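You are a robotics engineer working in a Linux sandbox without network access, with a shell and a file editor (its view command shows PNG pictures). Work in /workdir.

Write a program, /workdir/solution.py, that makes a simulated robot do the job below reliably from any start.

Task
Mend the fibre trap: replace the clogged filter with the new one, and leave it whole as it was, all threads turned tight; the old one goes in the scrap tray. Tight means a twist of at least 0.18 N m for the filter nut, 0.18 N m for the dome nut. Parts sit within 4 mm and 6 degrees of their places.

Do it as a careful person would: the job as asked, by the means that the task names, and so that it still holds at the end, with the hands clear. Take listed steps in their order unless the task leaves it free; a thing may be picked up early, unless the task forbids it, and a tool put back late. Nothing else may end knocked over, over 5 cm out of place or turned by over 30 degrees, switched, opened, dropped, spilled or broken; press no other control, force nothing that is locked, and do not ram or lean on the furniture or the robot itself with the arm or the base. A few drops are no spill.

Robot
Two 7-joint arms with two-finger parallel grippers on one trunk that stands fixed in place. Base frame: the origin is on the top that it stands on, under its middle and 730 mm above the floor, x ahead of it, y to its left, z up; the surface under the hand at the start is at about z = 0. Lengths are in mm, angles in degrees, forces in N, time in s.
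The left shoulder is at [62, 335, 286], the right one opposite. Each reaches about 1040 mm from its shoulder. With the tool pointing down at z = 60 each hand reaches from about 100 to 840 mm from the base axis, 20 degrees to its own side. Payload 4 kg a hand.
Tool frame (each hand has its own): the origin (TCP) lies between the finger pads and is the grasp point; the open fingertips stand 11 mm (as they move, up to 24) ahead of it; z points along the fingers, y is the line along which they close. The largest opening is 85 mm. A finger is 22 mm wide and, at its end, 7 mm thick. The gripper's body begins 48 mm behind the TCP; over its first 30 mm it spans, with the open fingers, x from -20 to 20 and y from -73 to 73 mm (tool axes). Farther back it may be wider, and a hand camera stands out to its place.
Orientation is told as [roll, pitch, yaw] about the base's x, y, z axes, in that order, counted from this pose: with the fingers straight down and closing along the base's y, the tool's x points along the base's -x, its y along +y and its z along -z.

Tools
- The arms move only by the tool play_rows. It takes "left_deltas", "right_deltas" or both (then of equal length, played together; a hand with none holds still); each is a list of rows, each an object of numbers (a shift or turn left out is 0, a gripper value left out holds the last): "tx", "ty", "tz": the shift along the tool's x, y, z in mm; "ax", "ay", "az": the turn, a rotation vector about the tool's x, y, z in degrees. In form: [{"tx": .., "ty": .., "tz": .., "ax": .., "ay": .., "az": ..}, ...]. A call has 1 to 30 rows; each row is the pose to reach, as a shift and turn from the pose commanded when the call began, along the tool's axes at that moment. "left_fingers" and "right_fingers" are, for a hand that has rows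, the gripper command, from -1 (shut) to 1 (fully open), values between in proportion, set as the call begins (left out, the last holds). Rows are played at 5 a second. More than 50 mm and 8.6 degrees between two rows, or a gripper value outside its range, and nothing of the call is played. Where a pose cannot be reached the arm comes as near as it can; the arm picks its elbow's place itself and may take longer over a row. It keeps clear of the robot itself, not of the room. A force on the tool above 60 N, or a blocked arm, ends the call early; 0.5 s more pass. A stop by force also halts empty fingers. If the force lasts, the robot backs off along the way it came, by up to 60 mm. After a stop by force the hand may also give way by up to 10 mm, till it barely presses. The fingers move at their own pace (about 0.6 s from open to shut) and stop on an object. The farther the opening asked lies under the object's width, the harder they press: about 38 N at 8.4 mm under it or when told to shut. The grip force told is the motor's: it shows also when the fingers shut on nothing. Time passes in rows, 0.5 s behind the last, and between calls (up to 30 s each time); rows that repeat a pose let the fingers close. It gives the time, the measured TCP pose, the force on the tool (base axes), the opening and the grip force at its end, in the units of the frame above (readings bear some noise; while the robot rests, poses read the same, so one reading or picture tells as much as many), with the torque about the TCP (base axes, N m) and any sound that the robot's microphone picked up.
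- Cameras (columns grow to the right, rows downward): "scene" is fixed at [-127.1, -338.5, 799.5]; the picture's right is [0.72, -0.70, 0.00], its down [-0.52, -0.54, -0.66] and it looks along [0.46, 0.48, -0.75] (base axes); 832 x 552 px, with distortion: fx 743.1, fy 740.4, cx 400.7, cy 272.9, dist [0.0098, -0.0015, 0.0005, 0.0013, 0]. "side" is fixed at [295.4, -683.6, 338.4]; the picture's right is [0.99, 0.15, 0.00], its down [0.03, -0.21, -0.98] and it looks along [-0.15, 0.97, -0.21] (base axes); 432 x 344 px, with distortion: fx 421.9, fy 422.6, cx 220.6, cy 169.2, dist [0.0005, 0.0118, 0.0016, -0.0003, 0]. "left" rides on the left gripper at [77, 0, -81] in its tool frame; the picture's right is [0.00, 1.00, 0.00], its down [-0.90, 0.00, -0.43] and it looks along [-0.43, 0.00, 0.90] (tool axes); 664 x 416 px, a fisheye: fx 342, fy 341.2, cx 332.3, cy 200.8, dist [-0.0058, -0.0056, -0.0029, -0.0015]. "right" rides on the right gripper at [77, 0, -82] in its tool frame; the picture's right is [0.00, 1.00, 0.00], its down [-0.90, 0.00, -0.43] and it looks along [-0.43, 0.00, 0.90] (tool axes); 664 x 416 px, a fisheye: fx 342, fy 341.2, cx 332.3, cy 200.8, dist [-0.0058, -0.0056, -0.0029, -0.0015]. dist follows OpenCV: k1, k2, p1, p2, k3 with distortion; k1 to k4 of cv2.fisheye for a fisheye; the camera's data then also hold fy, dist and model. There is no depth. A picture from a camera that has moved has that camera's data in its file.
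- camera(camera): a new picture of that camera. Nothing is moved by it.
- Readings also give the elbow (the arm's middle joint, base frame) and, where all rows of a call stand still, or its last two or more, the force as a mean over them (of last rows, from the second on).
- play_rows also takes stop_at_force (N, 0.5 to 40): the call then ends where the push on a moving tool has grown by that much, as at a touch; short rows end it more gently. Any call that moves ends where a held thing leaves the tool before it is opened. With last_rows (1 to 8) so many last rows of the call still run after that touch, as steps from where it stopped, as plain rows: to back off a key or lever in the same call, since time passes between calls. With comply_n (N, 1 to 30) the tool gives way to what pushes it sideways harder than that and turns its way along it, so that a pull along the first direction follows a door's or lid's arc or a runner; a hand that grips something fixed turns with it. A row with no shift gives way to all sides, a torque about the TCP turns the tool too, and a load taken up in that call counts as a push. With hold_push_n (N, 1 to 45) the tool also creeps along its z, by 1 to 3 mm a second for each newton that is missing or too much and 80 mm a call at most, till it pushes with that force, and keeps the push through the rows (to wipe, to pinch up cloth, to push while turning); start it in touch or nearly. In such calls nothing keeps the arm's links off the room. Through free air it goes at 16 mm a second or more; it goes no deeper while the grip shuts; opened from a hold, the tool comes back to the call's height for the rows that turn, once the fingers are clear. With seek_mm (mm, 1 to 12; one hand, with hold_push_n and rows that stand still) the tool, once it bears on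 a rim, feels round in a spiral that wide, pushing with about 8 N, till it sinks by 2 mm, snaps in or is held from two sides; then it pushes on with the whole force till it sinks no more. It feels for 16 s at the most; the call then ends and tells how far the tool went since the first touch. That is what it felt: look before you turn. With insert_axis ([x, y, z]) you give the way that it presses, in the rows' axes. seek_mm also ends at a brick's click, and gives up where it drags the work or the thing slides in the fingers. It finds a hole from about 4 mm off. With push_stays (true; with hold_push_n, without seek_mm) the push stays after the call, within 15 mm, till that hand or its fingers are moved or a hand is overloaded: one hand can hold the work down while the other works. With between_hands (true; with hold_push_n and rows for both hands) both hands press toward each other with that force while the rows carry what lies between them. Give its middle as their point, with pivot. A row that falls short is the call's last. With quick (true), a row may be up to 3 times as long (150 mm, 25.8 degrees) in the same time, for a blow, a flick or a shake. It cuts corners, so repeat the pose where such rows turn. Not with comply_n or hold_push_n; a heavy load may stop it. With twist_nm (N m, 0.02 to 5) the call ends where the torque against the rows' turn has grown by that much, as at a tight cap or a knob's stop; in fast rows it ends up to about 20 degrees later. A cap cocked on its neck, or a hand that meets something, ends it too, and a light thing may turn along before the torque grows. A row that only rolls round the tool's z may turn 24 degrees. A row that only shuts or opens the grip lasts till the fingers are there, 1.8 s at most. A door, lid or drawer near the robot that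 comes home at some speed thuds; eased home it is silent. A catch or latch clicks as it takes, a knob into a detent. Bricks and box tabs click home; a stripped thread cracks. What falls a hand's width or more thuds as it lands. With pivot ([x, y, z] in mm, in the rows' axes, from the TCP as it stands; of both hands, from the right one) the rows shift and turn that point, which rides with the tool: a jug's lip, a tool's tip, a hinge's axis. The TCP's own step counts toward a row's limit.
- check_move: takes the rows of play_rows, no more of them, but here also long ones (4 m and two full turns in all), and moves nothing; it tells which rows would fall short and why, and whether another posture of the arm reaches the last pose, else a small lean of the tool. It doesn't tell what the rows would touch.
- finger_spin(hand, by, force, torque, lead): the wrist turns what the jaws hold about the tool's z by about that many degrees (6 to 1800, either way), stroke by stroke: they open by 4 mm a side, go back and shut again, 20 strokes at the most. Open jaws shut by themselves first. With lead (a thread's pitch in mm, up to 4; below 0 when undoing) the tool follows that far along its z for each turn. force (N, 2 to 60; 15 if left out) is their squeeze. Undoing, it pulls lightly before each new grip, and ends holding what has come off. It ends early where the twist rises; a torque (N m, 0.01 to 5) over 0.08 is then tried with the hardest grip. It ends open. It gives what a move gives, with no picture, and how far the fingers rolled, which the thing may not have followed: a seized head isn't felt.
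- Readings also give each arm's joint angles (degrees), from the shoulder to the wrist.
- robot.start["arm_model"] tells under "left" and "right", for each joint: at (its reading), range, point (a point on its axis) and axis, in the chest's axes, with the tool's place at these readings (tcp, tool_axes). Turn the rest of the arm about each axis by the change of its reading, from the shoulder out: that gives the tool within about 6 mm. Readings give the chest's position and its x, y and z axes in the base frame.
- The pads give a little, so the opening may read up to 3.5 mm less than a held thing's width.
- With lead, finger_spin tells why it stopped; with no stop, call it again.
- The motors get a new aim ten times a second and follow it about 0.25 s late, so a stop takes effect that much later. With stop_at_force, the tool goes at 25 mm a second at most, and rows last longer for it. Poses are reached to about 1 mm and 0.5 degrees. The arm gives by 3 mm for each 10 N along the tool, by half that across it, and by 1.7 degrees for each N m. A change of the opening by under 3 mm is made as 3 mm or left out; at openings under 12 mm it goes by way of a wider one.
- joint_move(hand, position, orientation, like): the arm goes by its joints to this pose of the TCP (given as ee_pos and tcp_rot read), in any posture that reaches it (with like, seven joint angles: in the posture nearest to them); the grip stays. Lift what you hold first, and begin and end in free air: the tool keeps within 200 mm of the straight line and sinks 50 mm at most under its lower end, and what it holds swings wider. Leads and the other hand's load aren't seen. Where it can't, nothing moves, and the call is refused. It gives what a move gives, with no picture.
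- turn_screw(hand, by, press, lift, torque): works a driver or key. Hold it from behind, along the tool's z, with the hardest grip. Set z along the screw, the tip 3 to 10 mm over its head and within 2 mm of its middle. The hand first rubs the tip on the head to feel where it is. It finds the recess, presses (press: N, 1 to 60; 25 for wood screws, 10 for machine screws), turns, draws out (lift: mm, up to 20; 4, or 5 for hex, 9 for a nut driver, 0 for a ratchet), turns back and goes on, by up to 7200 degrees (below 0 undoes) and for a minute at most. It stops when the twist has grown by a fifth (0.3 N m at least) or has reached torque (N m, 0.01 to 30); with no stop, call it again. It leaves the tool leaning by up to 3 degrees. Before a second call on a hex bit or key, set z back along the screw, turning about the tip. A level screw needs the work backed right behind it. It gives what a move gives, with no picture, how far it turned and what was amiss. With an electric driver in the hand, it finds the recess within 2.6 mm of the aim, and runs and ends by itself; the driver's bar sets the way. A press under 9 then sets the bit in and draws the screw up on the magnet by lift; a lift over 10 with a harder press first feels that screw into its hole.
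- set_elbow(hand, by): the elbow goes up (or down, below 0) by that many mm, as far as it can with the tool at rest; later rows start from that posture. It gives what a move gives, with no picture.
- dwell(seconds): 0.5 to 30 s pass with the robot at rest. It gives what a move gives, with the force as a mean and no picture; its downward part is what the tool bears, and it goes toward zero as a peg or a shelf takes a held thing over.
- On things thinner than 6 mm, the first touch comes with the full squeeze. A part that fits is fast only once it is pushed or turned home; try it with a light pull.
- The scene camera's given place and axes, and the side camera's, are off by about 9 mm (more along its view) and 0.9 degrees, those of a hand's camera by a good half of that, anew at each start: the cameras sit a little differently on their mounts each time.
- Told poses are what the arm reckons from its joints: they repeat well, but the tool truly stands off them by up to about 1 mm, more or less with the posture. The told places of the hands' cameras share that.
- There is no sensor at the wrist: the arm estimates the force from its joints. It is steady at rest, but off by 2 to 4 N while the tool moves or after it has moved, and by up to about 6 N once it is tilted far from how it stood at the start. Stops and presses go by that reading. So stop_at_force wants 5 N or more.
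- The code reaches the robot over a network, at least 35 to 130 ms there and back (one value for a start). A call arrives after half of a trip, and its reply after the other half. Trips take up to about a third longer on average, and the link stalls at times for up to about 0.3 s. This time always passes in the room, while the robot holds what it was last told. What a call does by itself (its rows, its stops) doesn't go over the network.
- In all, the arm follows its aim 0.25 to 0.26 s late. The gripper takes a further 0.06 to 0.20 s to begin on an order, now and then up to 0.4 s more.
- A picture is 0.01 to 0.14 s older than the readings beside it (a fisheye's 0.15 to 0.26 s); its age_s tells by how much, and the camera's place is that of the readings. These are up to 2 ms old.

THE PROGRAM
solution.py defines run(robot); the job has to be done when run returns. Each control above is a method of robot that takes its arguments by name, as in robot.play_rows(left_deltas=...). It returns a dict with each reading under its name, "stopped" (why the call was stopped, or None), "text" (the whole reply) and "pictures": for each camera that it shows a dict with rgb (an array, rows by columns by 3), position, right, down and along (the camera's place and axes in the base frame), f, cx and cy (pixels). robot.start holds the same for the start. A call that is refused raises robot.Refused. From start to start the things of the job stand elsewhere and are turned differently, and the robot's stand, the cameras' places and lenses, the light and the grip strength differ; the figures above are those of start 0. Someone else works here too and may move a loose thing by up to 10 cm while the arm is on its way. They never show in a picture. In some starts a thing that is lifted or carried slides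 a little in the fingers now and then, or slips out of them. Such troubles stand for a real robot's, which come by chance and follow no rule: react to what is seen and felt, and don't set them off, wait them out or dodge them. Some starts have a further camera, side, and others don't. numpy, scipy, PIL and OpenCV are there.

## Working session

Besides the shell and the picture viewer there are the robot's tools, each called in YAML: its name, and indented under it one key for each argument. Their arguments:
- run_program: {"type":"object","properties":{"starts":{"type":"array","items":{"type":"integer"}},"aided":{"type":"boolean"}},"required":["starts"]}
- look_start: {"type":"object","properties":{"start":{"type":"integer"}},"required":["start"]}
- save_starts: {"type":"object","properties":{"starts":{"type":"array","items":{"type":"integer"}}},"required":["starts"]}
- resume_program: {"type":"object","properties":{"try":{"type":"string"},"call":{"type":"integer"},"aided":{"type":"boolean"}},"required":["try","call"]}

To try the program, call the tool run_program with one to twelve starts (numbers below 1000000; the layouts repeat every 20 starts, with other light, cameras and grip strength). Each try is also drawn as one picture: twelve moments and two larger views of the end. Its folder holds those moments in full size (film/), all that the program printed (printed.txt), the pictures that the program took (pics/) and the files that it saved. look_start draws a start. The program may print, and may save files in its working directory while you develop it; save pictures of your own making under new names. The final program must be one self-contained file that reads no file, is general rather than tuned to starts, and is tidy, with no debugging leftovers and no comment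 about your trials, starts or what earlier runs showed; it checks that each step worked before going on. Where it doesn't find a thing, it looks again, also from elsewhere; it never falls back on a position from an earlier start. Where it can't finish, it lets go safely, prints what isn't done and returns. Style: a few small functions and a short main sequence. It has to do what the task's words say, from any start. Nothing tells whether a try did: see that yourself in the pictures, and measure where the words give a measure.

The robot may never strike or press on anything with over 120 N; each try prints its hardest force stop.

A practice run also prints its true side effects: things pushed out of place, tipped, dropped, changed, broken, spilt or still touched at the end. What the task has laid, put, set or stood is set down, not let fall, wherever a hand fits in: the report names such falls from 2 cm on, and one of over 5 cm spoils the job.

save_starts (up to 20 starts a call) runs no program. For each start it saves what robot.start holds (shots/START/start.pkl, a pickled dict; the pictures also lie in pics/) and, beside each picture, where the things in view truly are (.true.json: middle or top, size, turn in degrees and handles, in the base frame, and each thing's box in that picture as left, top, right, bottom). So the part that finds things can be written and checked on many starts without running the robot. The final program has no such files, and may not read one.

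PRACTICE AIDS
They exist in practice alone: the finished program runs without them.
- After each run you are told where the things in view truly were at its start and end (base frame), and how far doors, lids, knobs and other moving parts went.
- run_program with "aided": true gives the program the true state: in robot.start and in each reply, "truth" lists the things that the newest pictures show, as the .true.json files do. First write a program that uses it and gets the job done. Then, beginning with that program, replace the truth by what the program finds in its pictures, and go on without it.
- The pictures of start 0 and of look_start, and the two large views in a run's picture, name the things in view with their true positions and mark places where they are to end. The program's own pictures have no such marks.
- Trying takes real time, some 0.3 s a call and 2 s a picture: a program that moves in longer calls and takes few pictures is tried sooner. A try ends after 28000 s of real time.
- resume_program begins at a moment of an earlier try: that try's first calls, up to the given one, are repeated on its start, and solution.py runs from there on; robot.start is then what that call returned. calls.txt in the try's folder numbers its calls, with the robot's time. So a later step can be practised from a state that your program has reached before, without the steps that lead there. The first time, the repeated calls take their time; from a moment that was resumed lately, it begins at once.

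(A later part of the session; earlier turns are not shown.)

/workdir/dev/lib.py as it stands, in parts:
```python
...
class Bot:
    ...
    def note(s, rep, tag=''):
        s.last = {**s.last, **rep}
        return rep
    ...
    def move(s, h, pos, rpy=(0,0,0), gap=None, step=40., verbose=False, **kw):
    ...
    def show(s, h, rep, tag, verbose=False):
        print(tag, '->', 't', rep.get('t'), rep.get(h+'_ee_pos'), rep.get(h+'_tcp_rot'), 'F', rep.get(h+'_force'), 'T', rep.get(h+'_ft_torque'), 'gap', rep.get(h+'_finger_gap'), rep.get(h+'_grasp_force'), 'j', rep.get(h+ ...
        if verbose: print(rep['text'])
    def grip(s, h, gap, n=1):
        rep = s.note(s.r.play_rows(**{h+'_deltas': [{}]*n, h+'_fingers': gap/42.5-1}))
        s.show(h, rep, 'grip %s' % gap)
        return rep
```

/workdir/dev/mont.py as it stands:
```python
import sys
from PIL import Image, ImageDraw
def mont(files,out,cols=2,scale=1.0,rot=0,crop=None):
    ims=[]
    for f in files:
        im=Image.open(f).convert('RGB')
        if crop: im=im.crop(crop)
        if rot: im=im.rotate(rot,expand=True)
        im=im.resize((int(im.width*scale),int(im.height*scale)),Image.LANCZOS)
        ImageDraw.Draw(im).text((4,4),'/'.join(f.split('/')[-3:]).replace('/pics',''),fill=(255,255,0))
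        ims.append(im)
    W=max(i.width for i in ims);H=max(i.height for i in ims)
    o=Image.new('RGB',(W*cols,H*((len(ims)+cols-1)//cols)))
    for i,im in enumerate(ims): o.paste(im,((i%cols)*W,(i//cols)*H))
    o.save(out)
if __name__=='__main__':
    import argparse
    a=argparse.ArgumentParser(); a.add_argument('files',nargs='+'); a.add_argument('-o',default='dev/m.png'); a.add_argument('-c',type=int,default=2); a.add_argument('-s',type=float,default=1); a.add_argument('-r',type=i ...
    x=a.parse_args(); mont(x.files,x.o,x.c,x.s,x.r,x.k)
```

View /workdir/dev/m1.png

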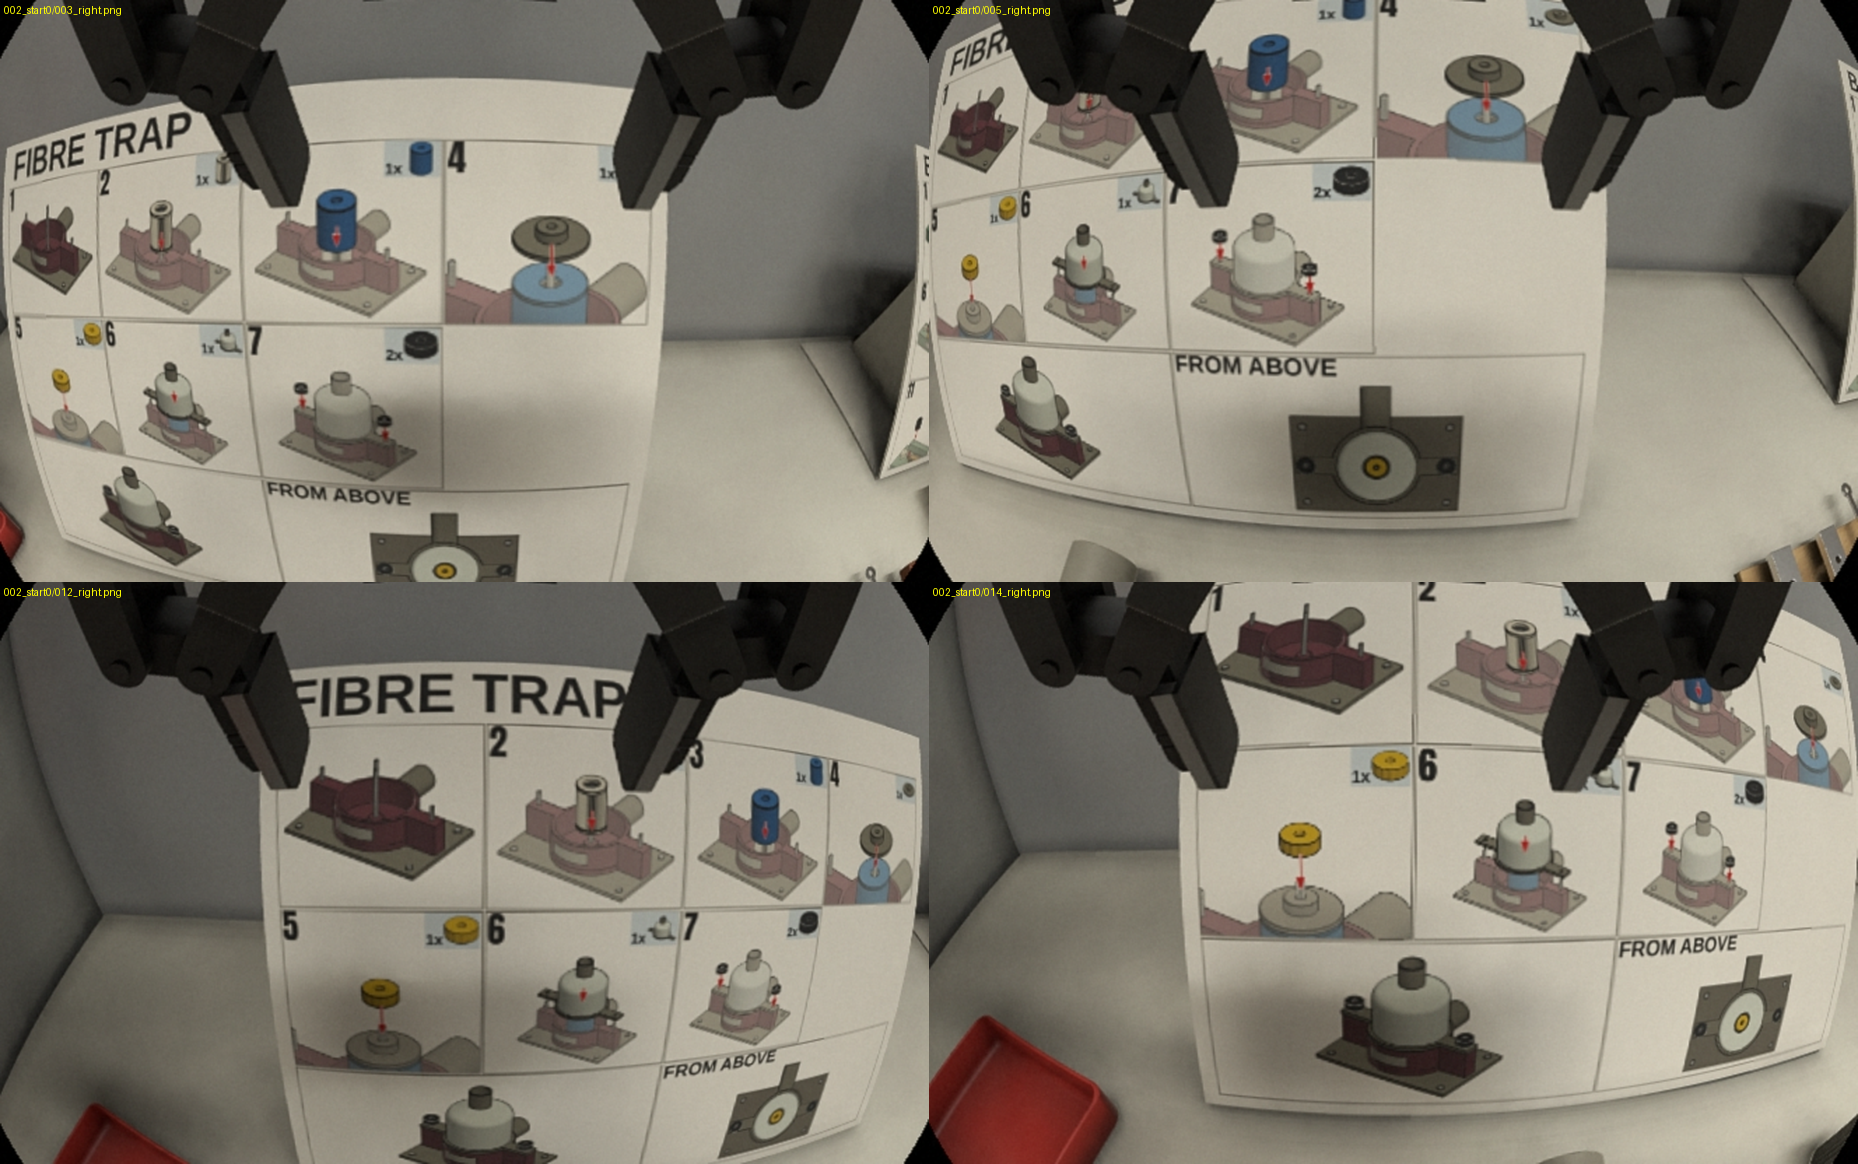

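View /workdir/dev/m2.png

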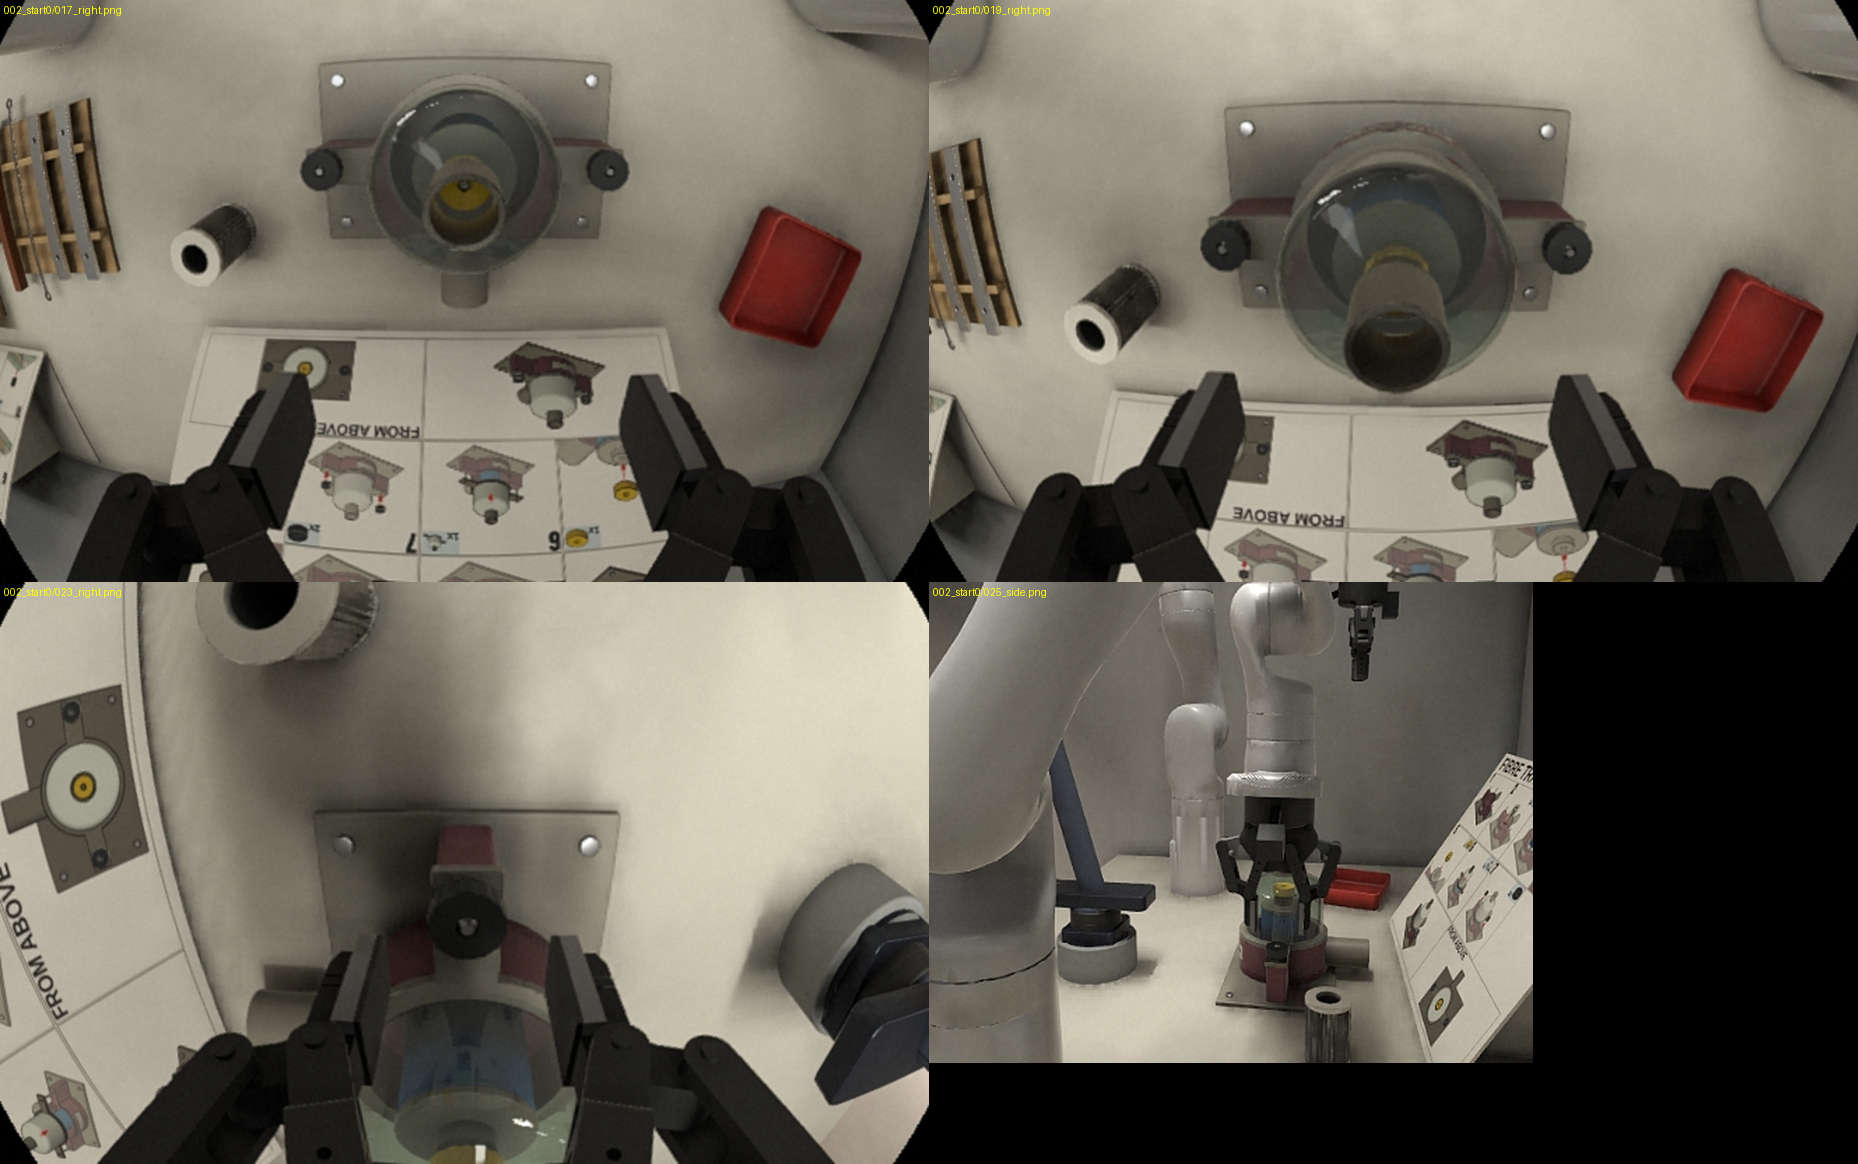

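```bash
cd /workdir; cat > dev/cam.py <<'E'
import json, numpy as np, cv2
from PIL import Image
def load(f):
    f=f.replace('.png','').replace('.json','')
    d=json.load(open(f+'.json')); d['rgb']=np.array(Image.open(f+'.png').convert('RGB')); return d
def Rc(p):
    M=np.array([p['right'],p['down'],p['along']],float); u,s,vt=np.linalg.svd(M); return u@vt
def project(p,X):
    X=np.asarray(X,float); c=(X-np.array(p['position']))@Rc(p).T
    k=p['dist']
    if p['model']=='fisheye':
        r=np.hypot(c[...,0],c[...,1])+1e-9; t=np.arctan2(r,c[...,2]); t2=t*t
        s=t*(1+t2*(k[0]+t2*(k[1]+t2*(k[2]+t2*k[3]))))/r
        x,y=c[...,0]*s,c[...,1]*s
    else:
        a,b=c[...,0]/c[...,2],c[...,1]/c[...,2]; r2=a*a+b*b; g=1+r2*(k[0]+r2*(k[1]+r2*k[4]))
        x=a*g+2*k[2]*a*b+k[3]*(r2+2*a*a); y=b*g+k[2]*(r2+2*b*b)+2*k[3]*a*b
    return np.stack([p['f']*x+p['cx'],p['fy']*y+p['cy']],-1)
def ray(p,uv):
    K=np.array([[p['f'],0,p['cx']],[0,p['fy'],p['cy']],[0,0,1.]]); uv=np.asarray(uv,float).reshape(-1,1,2)
    n=(cv2.fisheye.undistortPoints(uv,K,np.array(p['dist'],float)) if p['model']=='fisheye' else cv2.undistortPoints(uv,K,np.array(p['dist'],float))).reshape(-1,2)
    return np.c_[n,np.ones(len(n))]@Rc(p)
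def onz(p,uv,z):
    d=ray(p,uv); o=np.array(p['position']); return o+d*((z-o[2])/d[:,2])[:,None]
def ortho(p,x0,x1,y0,y1,z,res):
    xs=np.arange(x1,x0,-res); ys=np.arange(y1,y0,-res)
    X=np.stack([*np.meshgrid(xs,ys,indexing='ij'),np.full((len(xs),len(ys)),z)],-1)
    uv=project(p,X).astype(np.float32)
    return cv2.remap(p['rgb'],uv[...,0],uv[...,1],cv2.INTER_CUBIC)
E
python3 - <<'E'
import sys; sys.path.insert(0,'dev')
from cam import *
ims=[]
for s in range(20):
    p=load(f'shots/{s}/pics/000_scene'); o=ortho(p,-200,800,-700,700,0,3.0).copy()
    for x in range(-200,801,100): cv2.line(o,(0,int((800-x)/3)),(o.shape[1],int((800-x)/3)),(0,255,255) if x==0 else (0,110,110),1)
    for y in range(-700,701,100): cv2.line(o,(int((700-y)/3),0),(int((700-y)/3),o.shape[0]),(0,255,255) if y==0 else (0,110,110),1)
    cv2.putText(o,str(s),(5,25),0,0.9,(255,255,0),2)
    ims.append(o)
Image.fromarray(np.vstack([np.hstack(ims[i:i+4]) for i in range(0,20,4)])).save('dev/m1.png')
E
cat dev/lib.py > solution.py; cat >> solution.py <<'E'

def run(robot):
    b = Bot(robot)
    h = 'right'
    b.move('left', [250, 400, 380], (0,0,20))
    # fingertip height against the opening
    for gap in (85, 57, 44, 26, 10):
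        b.move(h, [140, -150, 200], (0, 0, 0), gap=gap) if gap == 85 else None
        b.move(h, [140, -150, 32], (0, 0, 0), gap=gap)
        b.grip(h, gap, 3)
        r = b.move(h, [140, -150, 5], (0, 0, 0), step=1.5, stop_at_force=6, verbose=gap==85)
        r = b.note(robot.dwell(seconds=0.5)); b.show(h, r, 'dwell')
    b.move(h, [140, -150, 230], (0, 0, 0))
    b.move(h, [237, 118, 230], (0, 0, -90), gap=42)
    robot.camera(camera=h)
    b.move(h, [237, 118, 110], (0, 0, -90))
    robot.camera(camera=h)
    b.move(h, [237, 118, 82], (0, 0, -90), step=5, stop_at_force=8)
    robot.camera(camera=h)
    robot.camera(camera='scene')
    for i in range(2):
        r = b.note(robot.finger_spin(hand=h, by=-360, lead=-1.0, torque=0.6))
        print(r['text'])
        r = robot.camera(camera=h)
        print([t for t in r['truth'] if 'nut' in t['name']])
        robot.camera(camera='scene')
E
```

```text
(no output)
```

View /workdir/dev/m1.png

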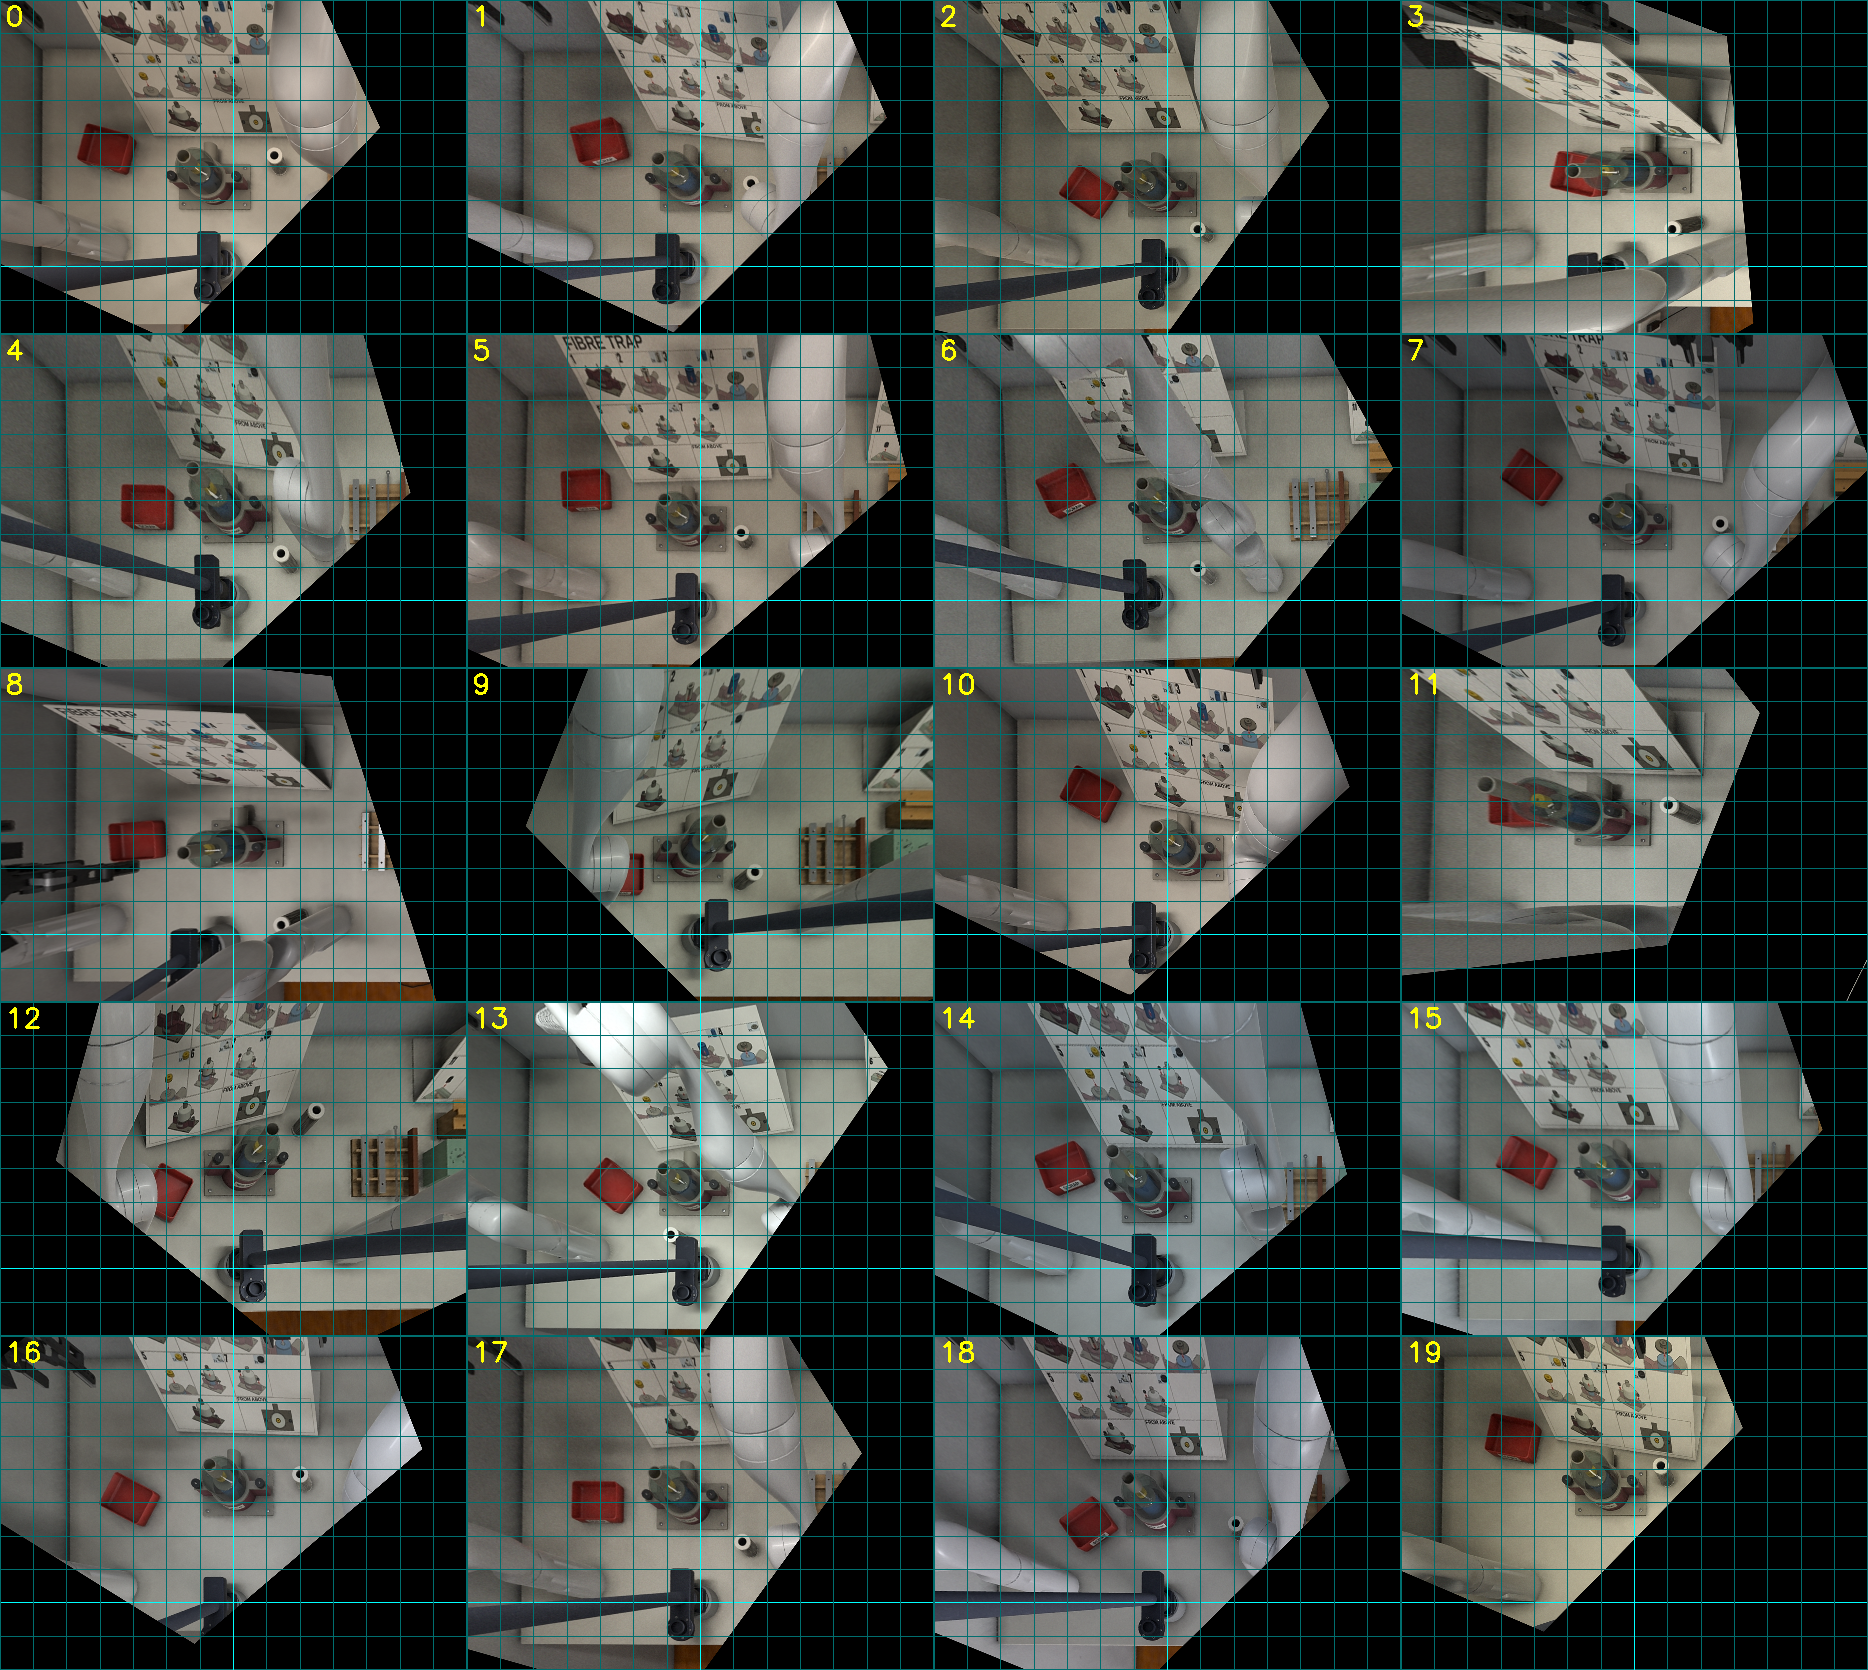

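run_program:
  starts: [0]
  aided: true

```text
start 0: the program ran to its end; ended at 113 s after 46 calls; force stops 0; side effects: ft dome is still touched; picture: runs/003_start0/film.png
truly, at the start (base frame, mm): new filter middle [295.0, -162.0, 34.0], turned 53.0 degrees; foam sleeve middle [237.0, 30.0, 51.0], turned -90.0 degrees; filter lid middle [237.0, 30.0, 92.0], turned -90.0 degrees; trap dome middle [237.0, 30.0, 106.0], turned -90.0 degrees; filter nut middle [237.0, 30.0, 105.0], turned -90.0 degrees; dome nut middle [237.0, 118.0, 63.0], turned -90.0 degrees; dome nut middle [237.0, -58.0, 63.0], turned -90.0 degrees; scrap tray top [336.0, 334.0, 4.0], turned -105.0 degrees; fibre trap leaflet middle [483.0, -1.0, 133.0], turned -90.0 degrees; scrap tray middle [336.0, 334.0, 15.0], turned -105.0 degrees; clamp bar middle [247.0, -327.0, 21.0], turned 0.0 degrees
truly, at the end (base frame, mm): new filter middle [295.0, -162.0, 34.0], turned 53.0 degrees; foam sleeve middle [237.0, 30.0, 51.0], turned -90.0 degrees; filter lid middle [237.0, 30.0, 92.0], turned -90.0 degrees; trap dome middle [237.0, 30.0, 106.0], turned -90.0 degrees; filter nut middle [237.0, 30.0, 105.0], turned -90.0 degrees; dome nut middle [237.0, 118.0, 63.0], turned 42.0 degrees; dome nut middle [237.0, -58.0, 63.0], turned -90.0 degrees; scrap tray top [336.0, 334.0, 4.0], turned -105.0 degrees; scrap tray middle [336.0, 334.0, 15.0], turned -105.0 degrees; fibre trap leaflet middle [483.0, -1.0, 133.0], turned -90.0 degrees
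one []
t: 85.8
left_ee_pos: [251.0, 399.4, 380.1]
left_tcp_rot: [-0.1, 0.0, 19.9]
left_force: [-0.8, -2.1, -2.8]
left_mean force: [-0.8, -2.14, -2.78]
left_ft_torque: [0.14, 0.24, -0.27]
left_finger_gap: 85.1
left_grasp_force: 0.0
left_joint angles: [7.9, -17.1, 18.6, 106.2, 5.3, 90.1, 170.1]
left_elbow: [-59.9, 353.1, 687.9]
right_ee_pos: [234.0, 123.6, 85.5]
right_tcp_rot: [-0.2, -2.1, -36.1]
right_force: [-0.7, 7.7, -0.6]
right_mean force: [-0.18, 6.11, -1.34]
right_ft_torque: [-0.18, -0.02, -0.42]
right_finger_gap: 58.2
right_grasp_force: 0.1
right_joint angles: [35.9, 57.7, -64.3, 93.7, 57.2, 68.3, 28.7]
right_elbow: [351.1, -129.8, 516.1]
chest position: [-0.1, -0.2, 285.7]
chest axes: [[1.0, 0.0, 0.0], [0.0, 1.0, 0.0], [0.0, 0.0, 1.0]]
fingers rolled: -98.0
strokes: 4
stopped: the twist at the wrist rose to the torque asked for
[{'name': 'filter nut', 'centre': [237.0, 30.0, 105.0], 'size': [28.0, 28.0, 14.0], 'yaw': -90.0, 'tilt': 0, 'foot_top_z': [98.0, 112.0]}, {'name': 'dome nut', 'centre': [237.0, 118.0, 63.0], 'size': [26.0, 26.0, 14.0], 'yaw': 32.0, 'tilt': 0, 'foot_top_z': [56.0, 70.0]}, {'name': 'dome nut', 'centre': [237.0, -58.0, 63.0], 'size': [26.0, 26.0, 14.0], 'yaw': -90.0, 'tilt': 0, 'foot_top_z': [56.0, 70.0]}]
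t: 113.0
left_ee_pos: [251.0, 399.4, 380.1]
left_tcp_rot: [-0.1, 0.0, 19.9]
left_force: [-0.9, -1.9, -2.5]
left_mean force: [-0.89, -1.85, -2.62]
left_ft_torque: [0.1, 0.23, -0.29]
left_finger_gap: 85.1
left_grasp_force: 0.1
left_joint angles: [8.0, -17.1, 18.6, 106.2, 5.3, 90.1, 170.1]
left_elbow: [-60.0, 352.8, 689.2]
right_ee_pos: [231.0, 124.3, 88.6]
right_tcp_rot: [-1.3, -4.1, -26.5]
right_force: [-1.6, 6.0, -3.2]
right_mean force: [-0.74, 5.3, -3.68]
right_ft_torque: [0.01, 0.04, -0.16]
right_finger_gap: 84.8
right_grasp_force: 0.0
right_joint angles: [38.6, 56.4, -62.0, 92.6, 55.7, 69.5, 38.3]
right_elbow: [337.0, -120.1, 523.0]
chest position: [-0.1, -0.2, 285.7]
chest axes: [[1.0, 0.0, 0.0], [0.0, 1.0, 0.0], [0.0, 0.0, 1.0]]
fingers rolled: -8.0
strokes: 2
stopped: the twist at the wrist rose to the torque asked for
[{'name': 'filter nut', 'centre': [237.0, 30.0, 105.0], 'size': [28.0, 28.0, 14.0], 'yaw': -90.0, 'tilt': 0, 'foot_top_z': [98.0, 112.0]}, {'name': 'dome nut', 'centre': [237.0, 118.0, 63.0], 'size': [26.0, 26.0, 14.0], 'yaw': 42.0, 'tilt': 0, 'foot_top_z': [56.0, 70.0]}, {'name': 'dome nut', 'centre': [237.0, -58.0, 63.0], 'size': [26.0, 26.0, 14.0], 'yaw': -90.0, 'tilt': 0, 'foot_top_z': [56.0, 70.0]}]
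```

```bash
cd /workdir; grep -v "^left_\|^chest" runs/003_start0/printed.txt | cut -c1-260 | head -70; cat runs/003_start0/calls.txt | tail -22; P=runs/003_start0/pics; ls $P; python3 dev/mont.py $(ls $P/0[3-9]*png | tail -8) -c 3 -s 0.8 -o dev/m1.png
```

```text
move [250 400 380] (0, 0, 20) -> t 2.5 [251.1, 399.4, 380.1] [-0.1, 0.0, 19.8] F [-0.6, -2.0, -2.7] T [0.14, 0.27, -0.29] gap 85.1 0.0 j [7.9, -17.1, 18.6, 106.2, 5.3, 90.1, 170.1] stop None []
move [ 140 -150  200] (0, 0, 0) -> t 5.4 [139.9, -149.4, 199.6] [0.0, 0.0, 0.1] F [1.8, -1.1, -3.4] T [0.3, -0.09, -0.03] gap 85.1 0.0 j [34.3, -7.0, -27.6, 134.3, -4.1, 52.0, 120.9] stop None []
move [ 140 -150   32] (0, 0, 0) -> t 7.1 [140.7, -149.3, 108.0] [0.0, 0.0, 0.0] F [0.1, -1.5, -3.0] T [0.26, 0.01, -0.02] gap 85.1 0.0 j [27.5, 13.1, -44.0, 144.9, 20.4, 27.0, 91.0] stop None []
grip 85 -> t 8.4 [140.7, -149.4, 108.0] [0.0, 0.0, 0.0] F [0.0, -1.5, -2.9] T [0.23, -0.01, -0.01] gap 85.1 0.2 j [27.6, 13.1, -43.9, 144.9, 20.3, 27.0, 91.1] stop None []
move [ 140 -150    5] (0, 0, 0) -> t 28.0 [145.4, -137.5, 42.6] [-2.4, 1.1, 0.0] F [0.6, 0.1, -3.1] T [0.04, -0.06, 0.11] gap 85.1 0.0 j [17.5, 66.2, -86.0, 145.1, 76.1, 68.2, 21.5] stop None []
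t: 28.0
right_ee_pos: [145.4, -137.5, 42.6]
right_tcp_rot: [-2.4, 1.1, 0.0]
right_force: [0.6, 0.1, -3.1]
right_ft_torque: [0.04, -0.06, 0.11]
right_finger_gap: 85.1
right_grasp_force: 0.0
right_joint angles: [17.5, 66.2, -86.0, 145.1, 76.1, 68.2, 21.5]
right_elbow: [428.0, -226.0, 461.9]
right hand out of reach, approached as far as the arm can: row 4 (row 4: joint 4 at its end (1 is at the shoulder); short by 3.0 mm and 0.0 degrees)
right joints allow a turn about the tool's z of: [220.0, -160.0]
dwell -> t 29.0 [145.6, -137.5, 42.7] [-2.4, 1.1, 0.0] F [0.6, 0.1, -3.0] T [0.03, -0.06, 0.1] gap 85.1 0.1 j [17.5, 66.1, -86.0, 145.1, 76.1, 68.2, 21.5] stop None []
move [ 140 -150   32] (0, 0, 0) -> t 29.8 [145.5, -137.5, 42.7] [-2.4, 1.1, 0.0] F [0.6, 0.0, -3.0] T [0.03, -0.05, 0.1] gap 57.3 0.0 j [17.5, 66.1, -86.0, 145.1, 76.0, 68.2, 21.5] stop None []
grip 57 -> t 30.9 [145.6, -137.5, 42.7] [-2.4, 1.1, 0.0] F [0.6, 0.1, -3.0] T [0.03, -0.07, 0.11] gap 57.3 0.1 j [17.5, 66.1, -86.0, 145.1, 76.0, 68.2, 21.5] stop None []
move [ 140 -150    5] (0, 0, 0) -> t 32.3 [146.0, -137.5, 38.9] [-2.4, 1.1, 0.0] F [1.2, 0.4, -1.8] T [-0.06, -0.02, 0.18] gap 57.3 0.0 j [17.7, 67.7, -86.0, 145.2, 77.1, 69.4, 20.7] stop None []
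dwell -> t 33.4 [146.1, -137.4, 39.0] [-2.4, 1.1, 0.0] F [1.2, 0.4, -1.9] T [-0.05, -0.05, 0.17] gap 57.3 0.1 j [17.7, 67.6, -86.0, 145.2, 77.1, 69.4, 20.7] stop None []
move [ 140 -150   32] (0, 0, 0) -> t 34.6 [146.1, -137.4, 39.0] [-2.4, 1.1, 0.0] F [1.1, 0.4, -1.9] T [-0.04, -0.05, 0.19] gap 44.5 0.0 j [17.7, 67.6, -86.0, 145.2, 77.1, 69.4, 20.7] stop None []
grip 44 -> t 35.8 [146.1, -137.4, 39.0] [-2.4, 1.1, 0.0] F [1.2, 0.5, -2.0] T [-0.06, -0.04, 0.18] gap 44.5 0.1 j [17.7, 67.6, -86.0, 145.2, 77.1, 69.4, 20.7] stop None []
move [ 140 -150    5] (0, 0, 0) -> t 37.1 [145.7, -136.4, 34.7] [-2.4, 1.1, 0.0] F [3.0, -0.1, -0.5] T [-0.03, 0.25, 0.19] gap 44.5 0.0 j [18.2, 68.9, -85.8, 145.3, 78.1, 70.2, 19.9] stop None []
dwell -> t 38.2 [145.8, -136.4, 34.8] [-2.4, 1.1, 0.0] F [3.0, -0.1, -0.5] T [-0.02, 0.25, 0.2] gap 44.5 0.1 j [18.2, 68.9, -85.8, 145.3, 78.1, 70.2, 19.9] stop None []
move [ 140 -150   32] (0, 0, 0) -> t 39.4 [145.8, -136.4, 34.8] [-2.8, 1.4, 0.0] F [2.2, 0.4, -0.5] T [-0.07, 0.12, 0.13] gap 26.2 0.0 j [17.9, 69.1, -85.8, 144.8, 77.6, 70.3, 20.8] stop None []
grip 26 -> t 40.6 [145.8, -136.4, 34.8] [-2.8, 1.4, 0.0] F [2.1, 0.3, -0.6] T [-0.05, 0.09, 0.13] gap 26.2 0.1 j [17.9, 69.1, -85.8, 144.8, 77.6, 70.3, 20.8] stop None []
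move [ 140 -150    5] (0, 0, 0) -> t 41.9 [145.8, -136.3, 32.1] [-2.8, 1.4, 0.0] F [0.0, -0.7, -2.1] T [0.21, -0.16, 0.05] gap 26.2 0.0 j [18.1, 70.1, -85.8, 144.9, 78.3, 71.0, 20.2] stop None []
dwell -> t 43.1 [146.0, -136.2, 32.3] [-2.8, 1.4, 0.0] F [0.0, -0.7, -2.0] T [0.2, -0.16, 0.06] gap 26.2 0.1 j [18.1, 70.1, -85.8, 144.9, 78.3, 71.0, 20.2] stop None []
move [ 140 -150   32] (0, 0, 0) -> t 44.3 [145.9, -136.2, 32.2] [-2.8, 1.4, 0.0] F [0.0, -0.7, -2.0] T [0.2, -0.16, 0.06] gap 10.2 0.2 j [18.1, 70.1, -85.8, 144.9, 78.3, 71.0, 20.2] stop None []
grip 10 -> t 45.5 [145.9, -136.2, 32.2] [-2.8, 1.4, 0.0] F [0.1, -0.5, -2.0] T [0.19, -0.15, 0.04] gap 10.2 0.1 j [18.1, 70.1, -85.8, 144.9, 78.3, 71.0, 20.2] stop None []
move [ 140 -150    5] (0, 0, 0) -> t 46.9 [146.2, -135.9, 29.1] [-2.8, 1.4, 0.0] F [-0.2, -1.2, -2.0] T [0.11, -0.2, 0.02] gap 10.2 0.0 j [18.3, 71.1, -85.8, 144.9, 78.9, 71.8, 19.8] stop None []
dwell -> t 47.9 [146.3, -135.8, 29.2] [-2.8, 1.4, 0.0] F [-0.3, -1.2, -2.0] T [0.11, -0.2, 0.01] gap 10.2 0.2 j [18.3, 71.1, -85.8, 144.9, 79.0, 71.8, 19.8] stop None []
move [ 140 -150  230] (0, 0, 0) -> t 49.7 [138.6, -150.4, 230.1] [0.1, -0.2, 0.0] F [1.6, -1.6, -2.8] T [0.37, 0.22, 0.04] gap 10.2 0.1 j [1.0, 52.1, -125.4, 129.8, 40.3, 87.7, 37.9] stop None []
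move [237 118 230] (0, 0, -90) -> t 52.6 [238.6, 118.2, 229.5] [0.0, -0.2, -90.3] F [1.5, -1.8, -2.8] T [0.42, 0.07, 0.04] gap 42.2 0.0 j [31.5, 46.4, -72.0, 83.7, 44.0, 81.8, -14.7] stop None []
move [237 118 110] (0, 0, -90) -> t 54.0 [237.0, 118.4, 109.5] [0.1, -0.1, -90.1] F [0.6, -1.9, -2.3] T [0.32, 0.08, 0.09] gap 42.2 0.1 j [33.3, 54.5, -65.2, 94.1, 53.2, 67.6, -21.9] stop None []
move [237 118  82] (0, 0, -90) -> t 55.8 [236.6, 118.1, 81.9] [0.1, -0.1, -89.6] F [-0.1, -0.1, -3.8] T [-0.06, 0.06, -0.06] gap 42.2 0.0 j [34.1, 56.5, -62.9, 95.6, 55.5, 64.5, -22.9] stop None []
t: 85.8
right_ee_pos: [234.0, 123.6, 85.5]
right_tcp_rot: [-0.2, -2.1, -36.1]
right_force: [-0.7, 7.7, -0.6]
right_mean force: [-0.18, 6.11, -1.34]
right_ft_torque: [-0.18, -0.02, -0.42]
right_finger_gap: 58.2
right_grasp_force: 0.1
right_joint angles: [35.9, 57.7, -64.3, 93.7, 57.2, 68.3, 28.7]
right_elbow: [351.1, -129.8, 516.1]
fingers rolled: -98.0
strokes: 4
stopped: the twist at the wrist rose to the torque asked for
[{'name': 'filter nut', 'centre': [237.0, 30.0, 105.0], 'size': [28.0, 28.0, 14.0], 'yaw': -90.0, 'tilt': 0, 'foot_top_z': [98.0, 112.0]}, {'name': 'dome nut', 'centre': [237.0, 118.0, 63.0], 'size': [26.0, 26.0, 14.0], 'yaw': 32.0, 'tilt': 0, 'foot_top_z': [5
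t: 113.0
right_ee_pos: [231.0, 124.3, 88.6]
right_tcp_rot: [-1.3, -4.1, -26.5]
right_force: [-1.6, 6.0, -3.2]
right_mean force: [-0.74, 5.3, -3.68]
right_ft_torque: [0.01, 0.04, -0.16]
right_finger_gap: 84.8
right_grasp_force: 0.0
right_joint angles: [38.6, 56.4, -62.0, 92.6, 55.7, 69.5, 38.3]
right_elbow: [337.0, -120.1, 523.0]
fingers rolled: -8.0
strokes: 2
stopped: the twist at the wrist rose to the torque asked for
[{'name': 'filter nut', 'centre': [237.0, 30.0, 105.0], 'size': [28.0, 28.0, 14.0], 'yaw': -90.0, 'tilt': 0, 'foot_top_z': [98.0, 112.0]}, {'name': 'dome nut', 'centre': [237.0, 118.0, 63.0], 'size': [26.0, 26.0, 14.0], 'yaw': 42.0, 'tilt': 0, 'foot_top_z': [5
25 39.4 s play_rows
26 40.6 s play_rows
27 41.9 s play_rows
28 43.1 s dwell
29 44.3 s play_rows
30 45.5 s play_rows
31 46.9 s play_rows
32 47.9 s dwell
33 49.7 s play_rows
34 52.6 s play_rows
35 52.7 s camera
36 54.0 s play_rows
37 54.0 s camera
38 55.8 s play_rows
39 55.9 s camera
40 55.9 s camera
41 85.8 s finger_spin
42 85.8 s camera
43 85.9 s camera
44 113.0 s finger_spin
45 113.0 s camera
46 113.1 s camera
000_left.json
000_left.png
000_right.json
000_right.png
000_scene.json
000_scene.png
000_side.json
000_side.png
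044_right.json
044_right.png
046_right.json
046_right.png
048_right.json
048_right.png
049_scene.json
049_scene.png
052_right.json
052_right.png
053_scene.json
053_scene.png
056_right.json
056_right.png
057_scene.json
057_scene.png
```

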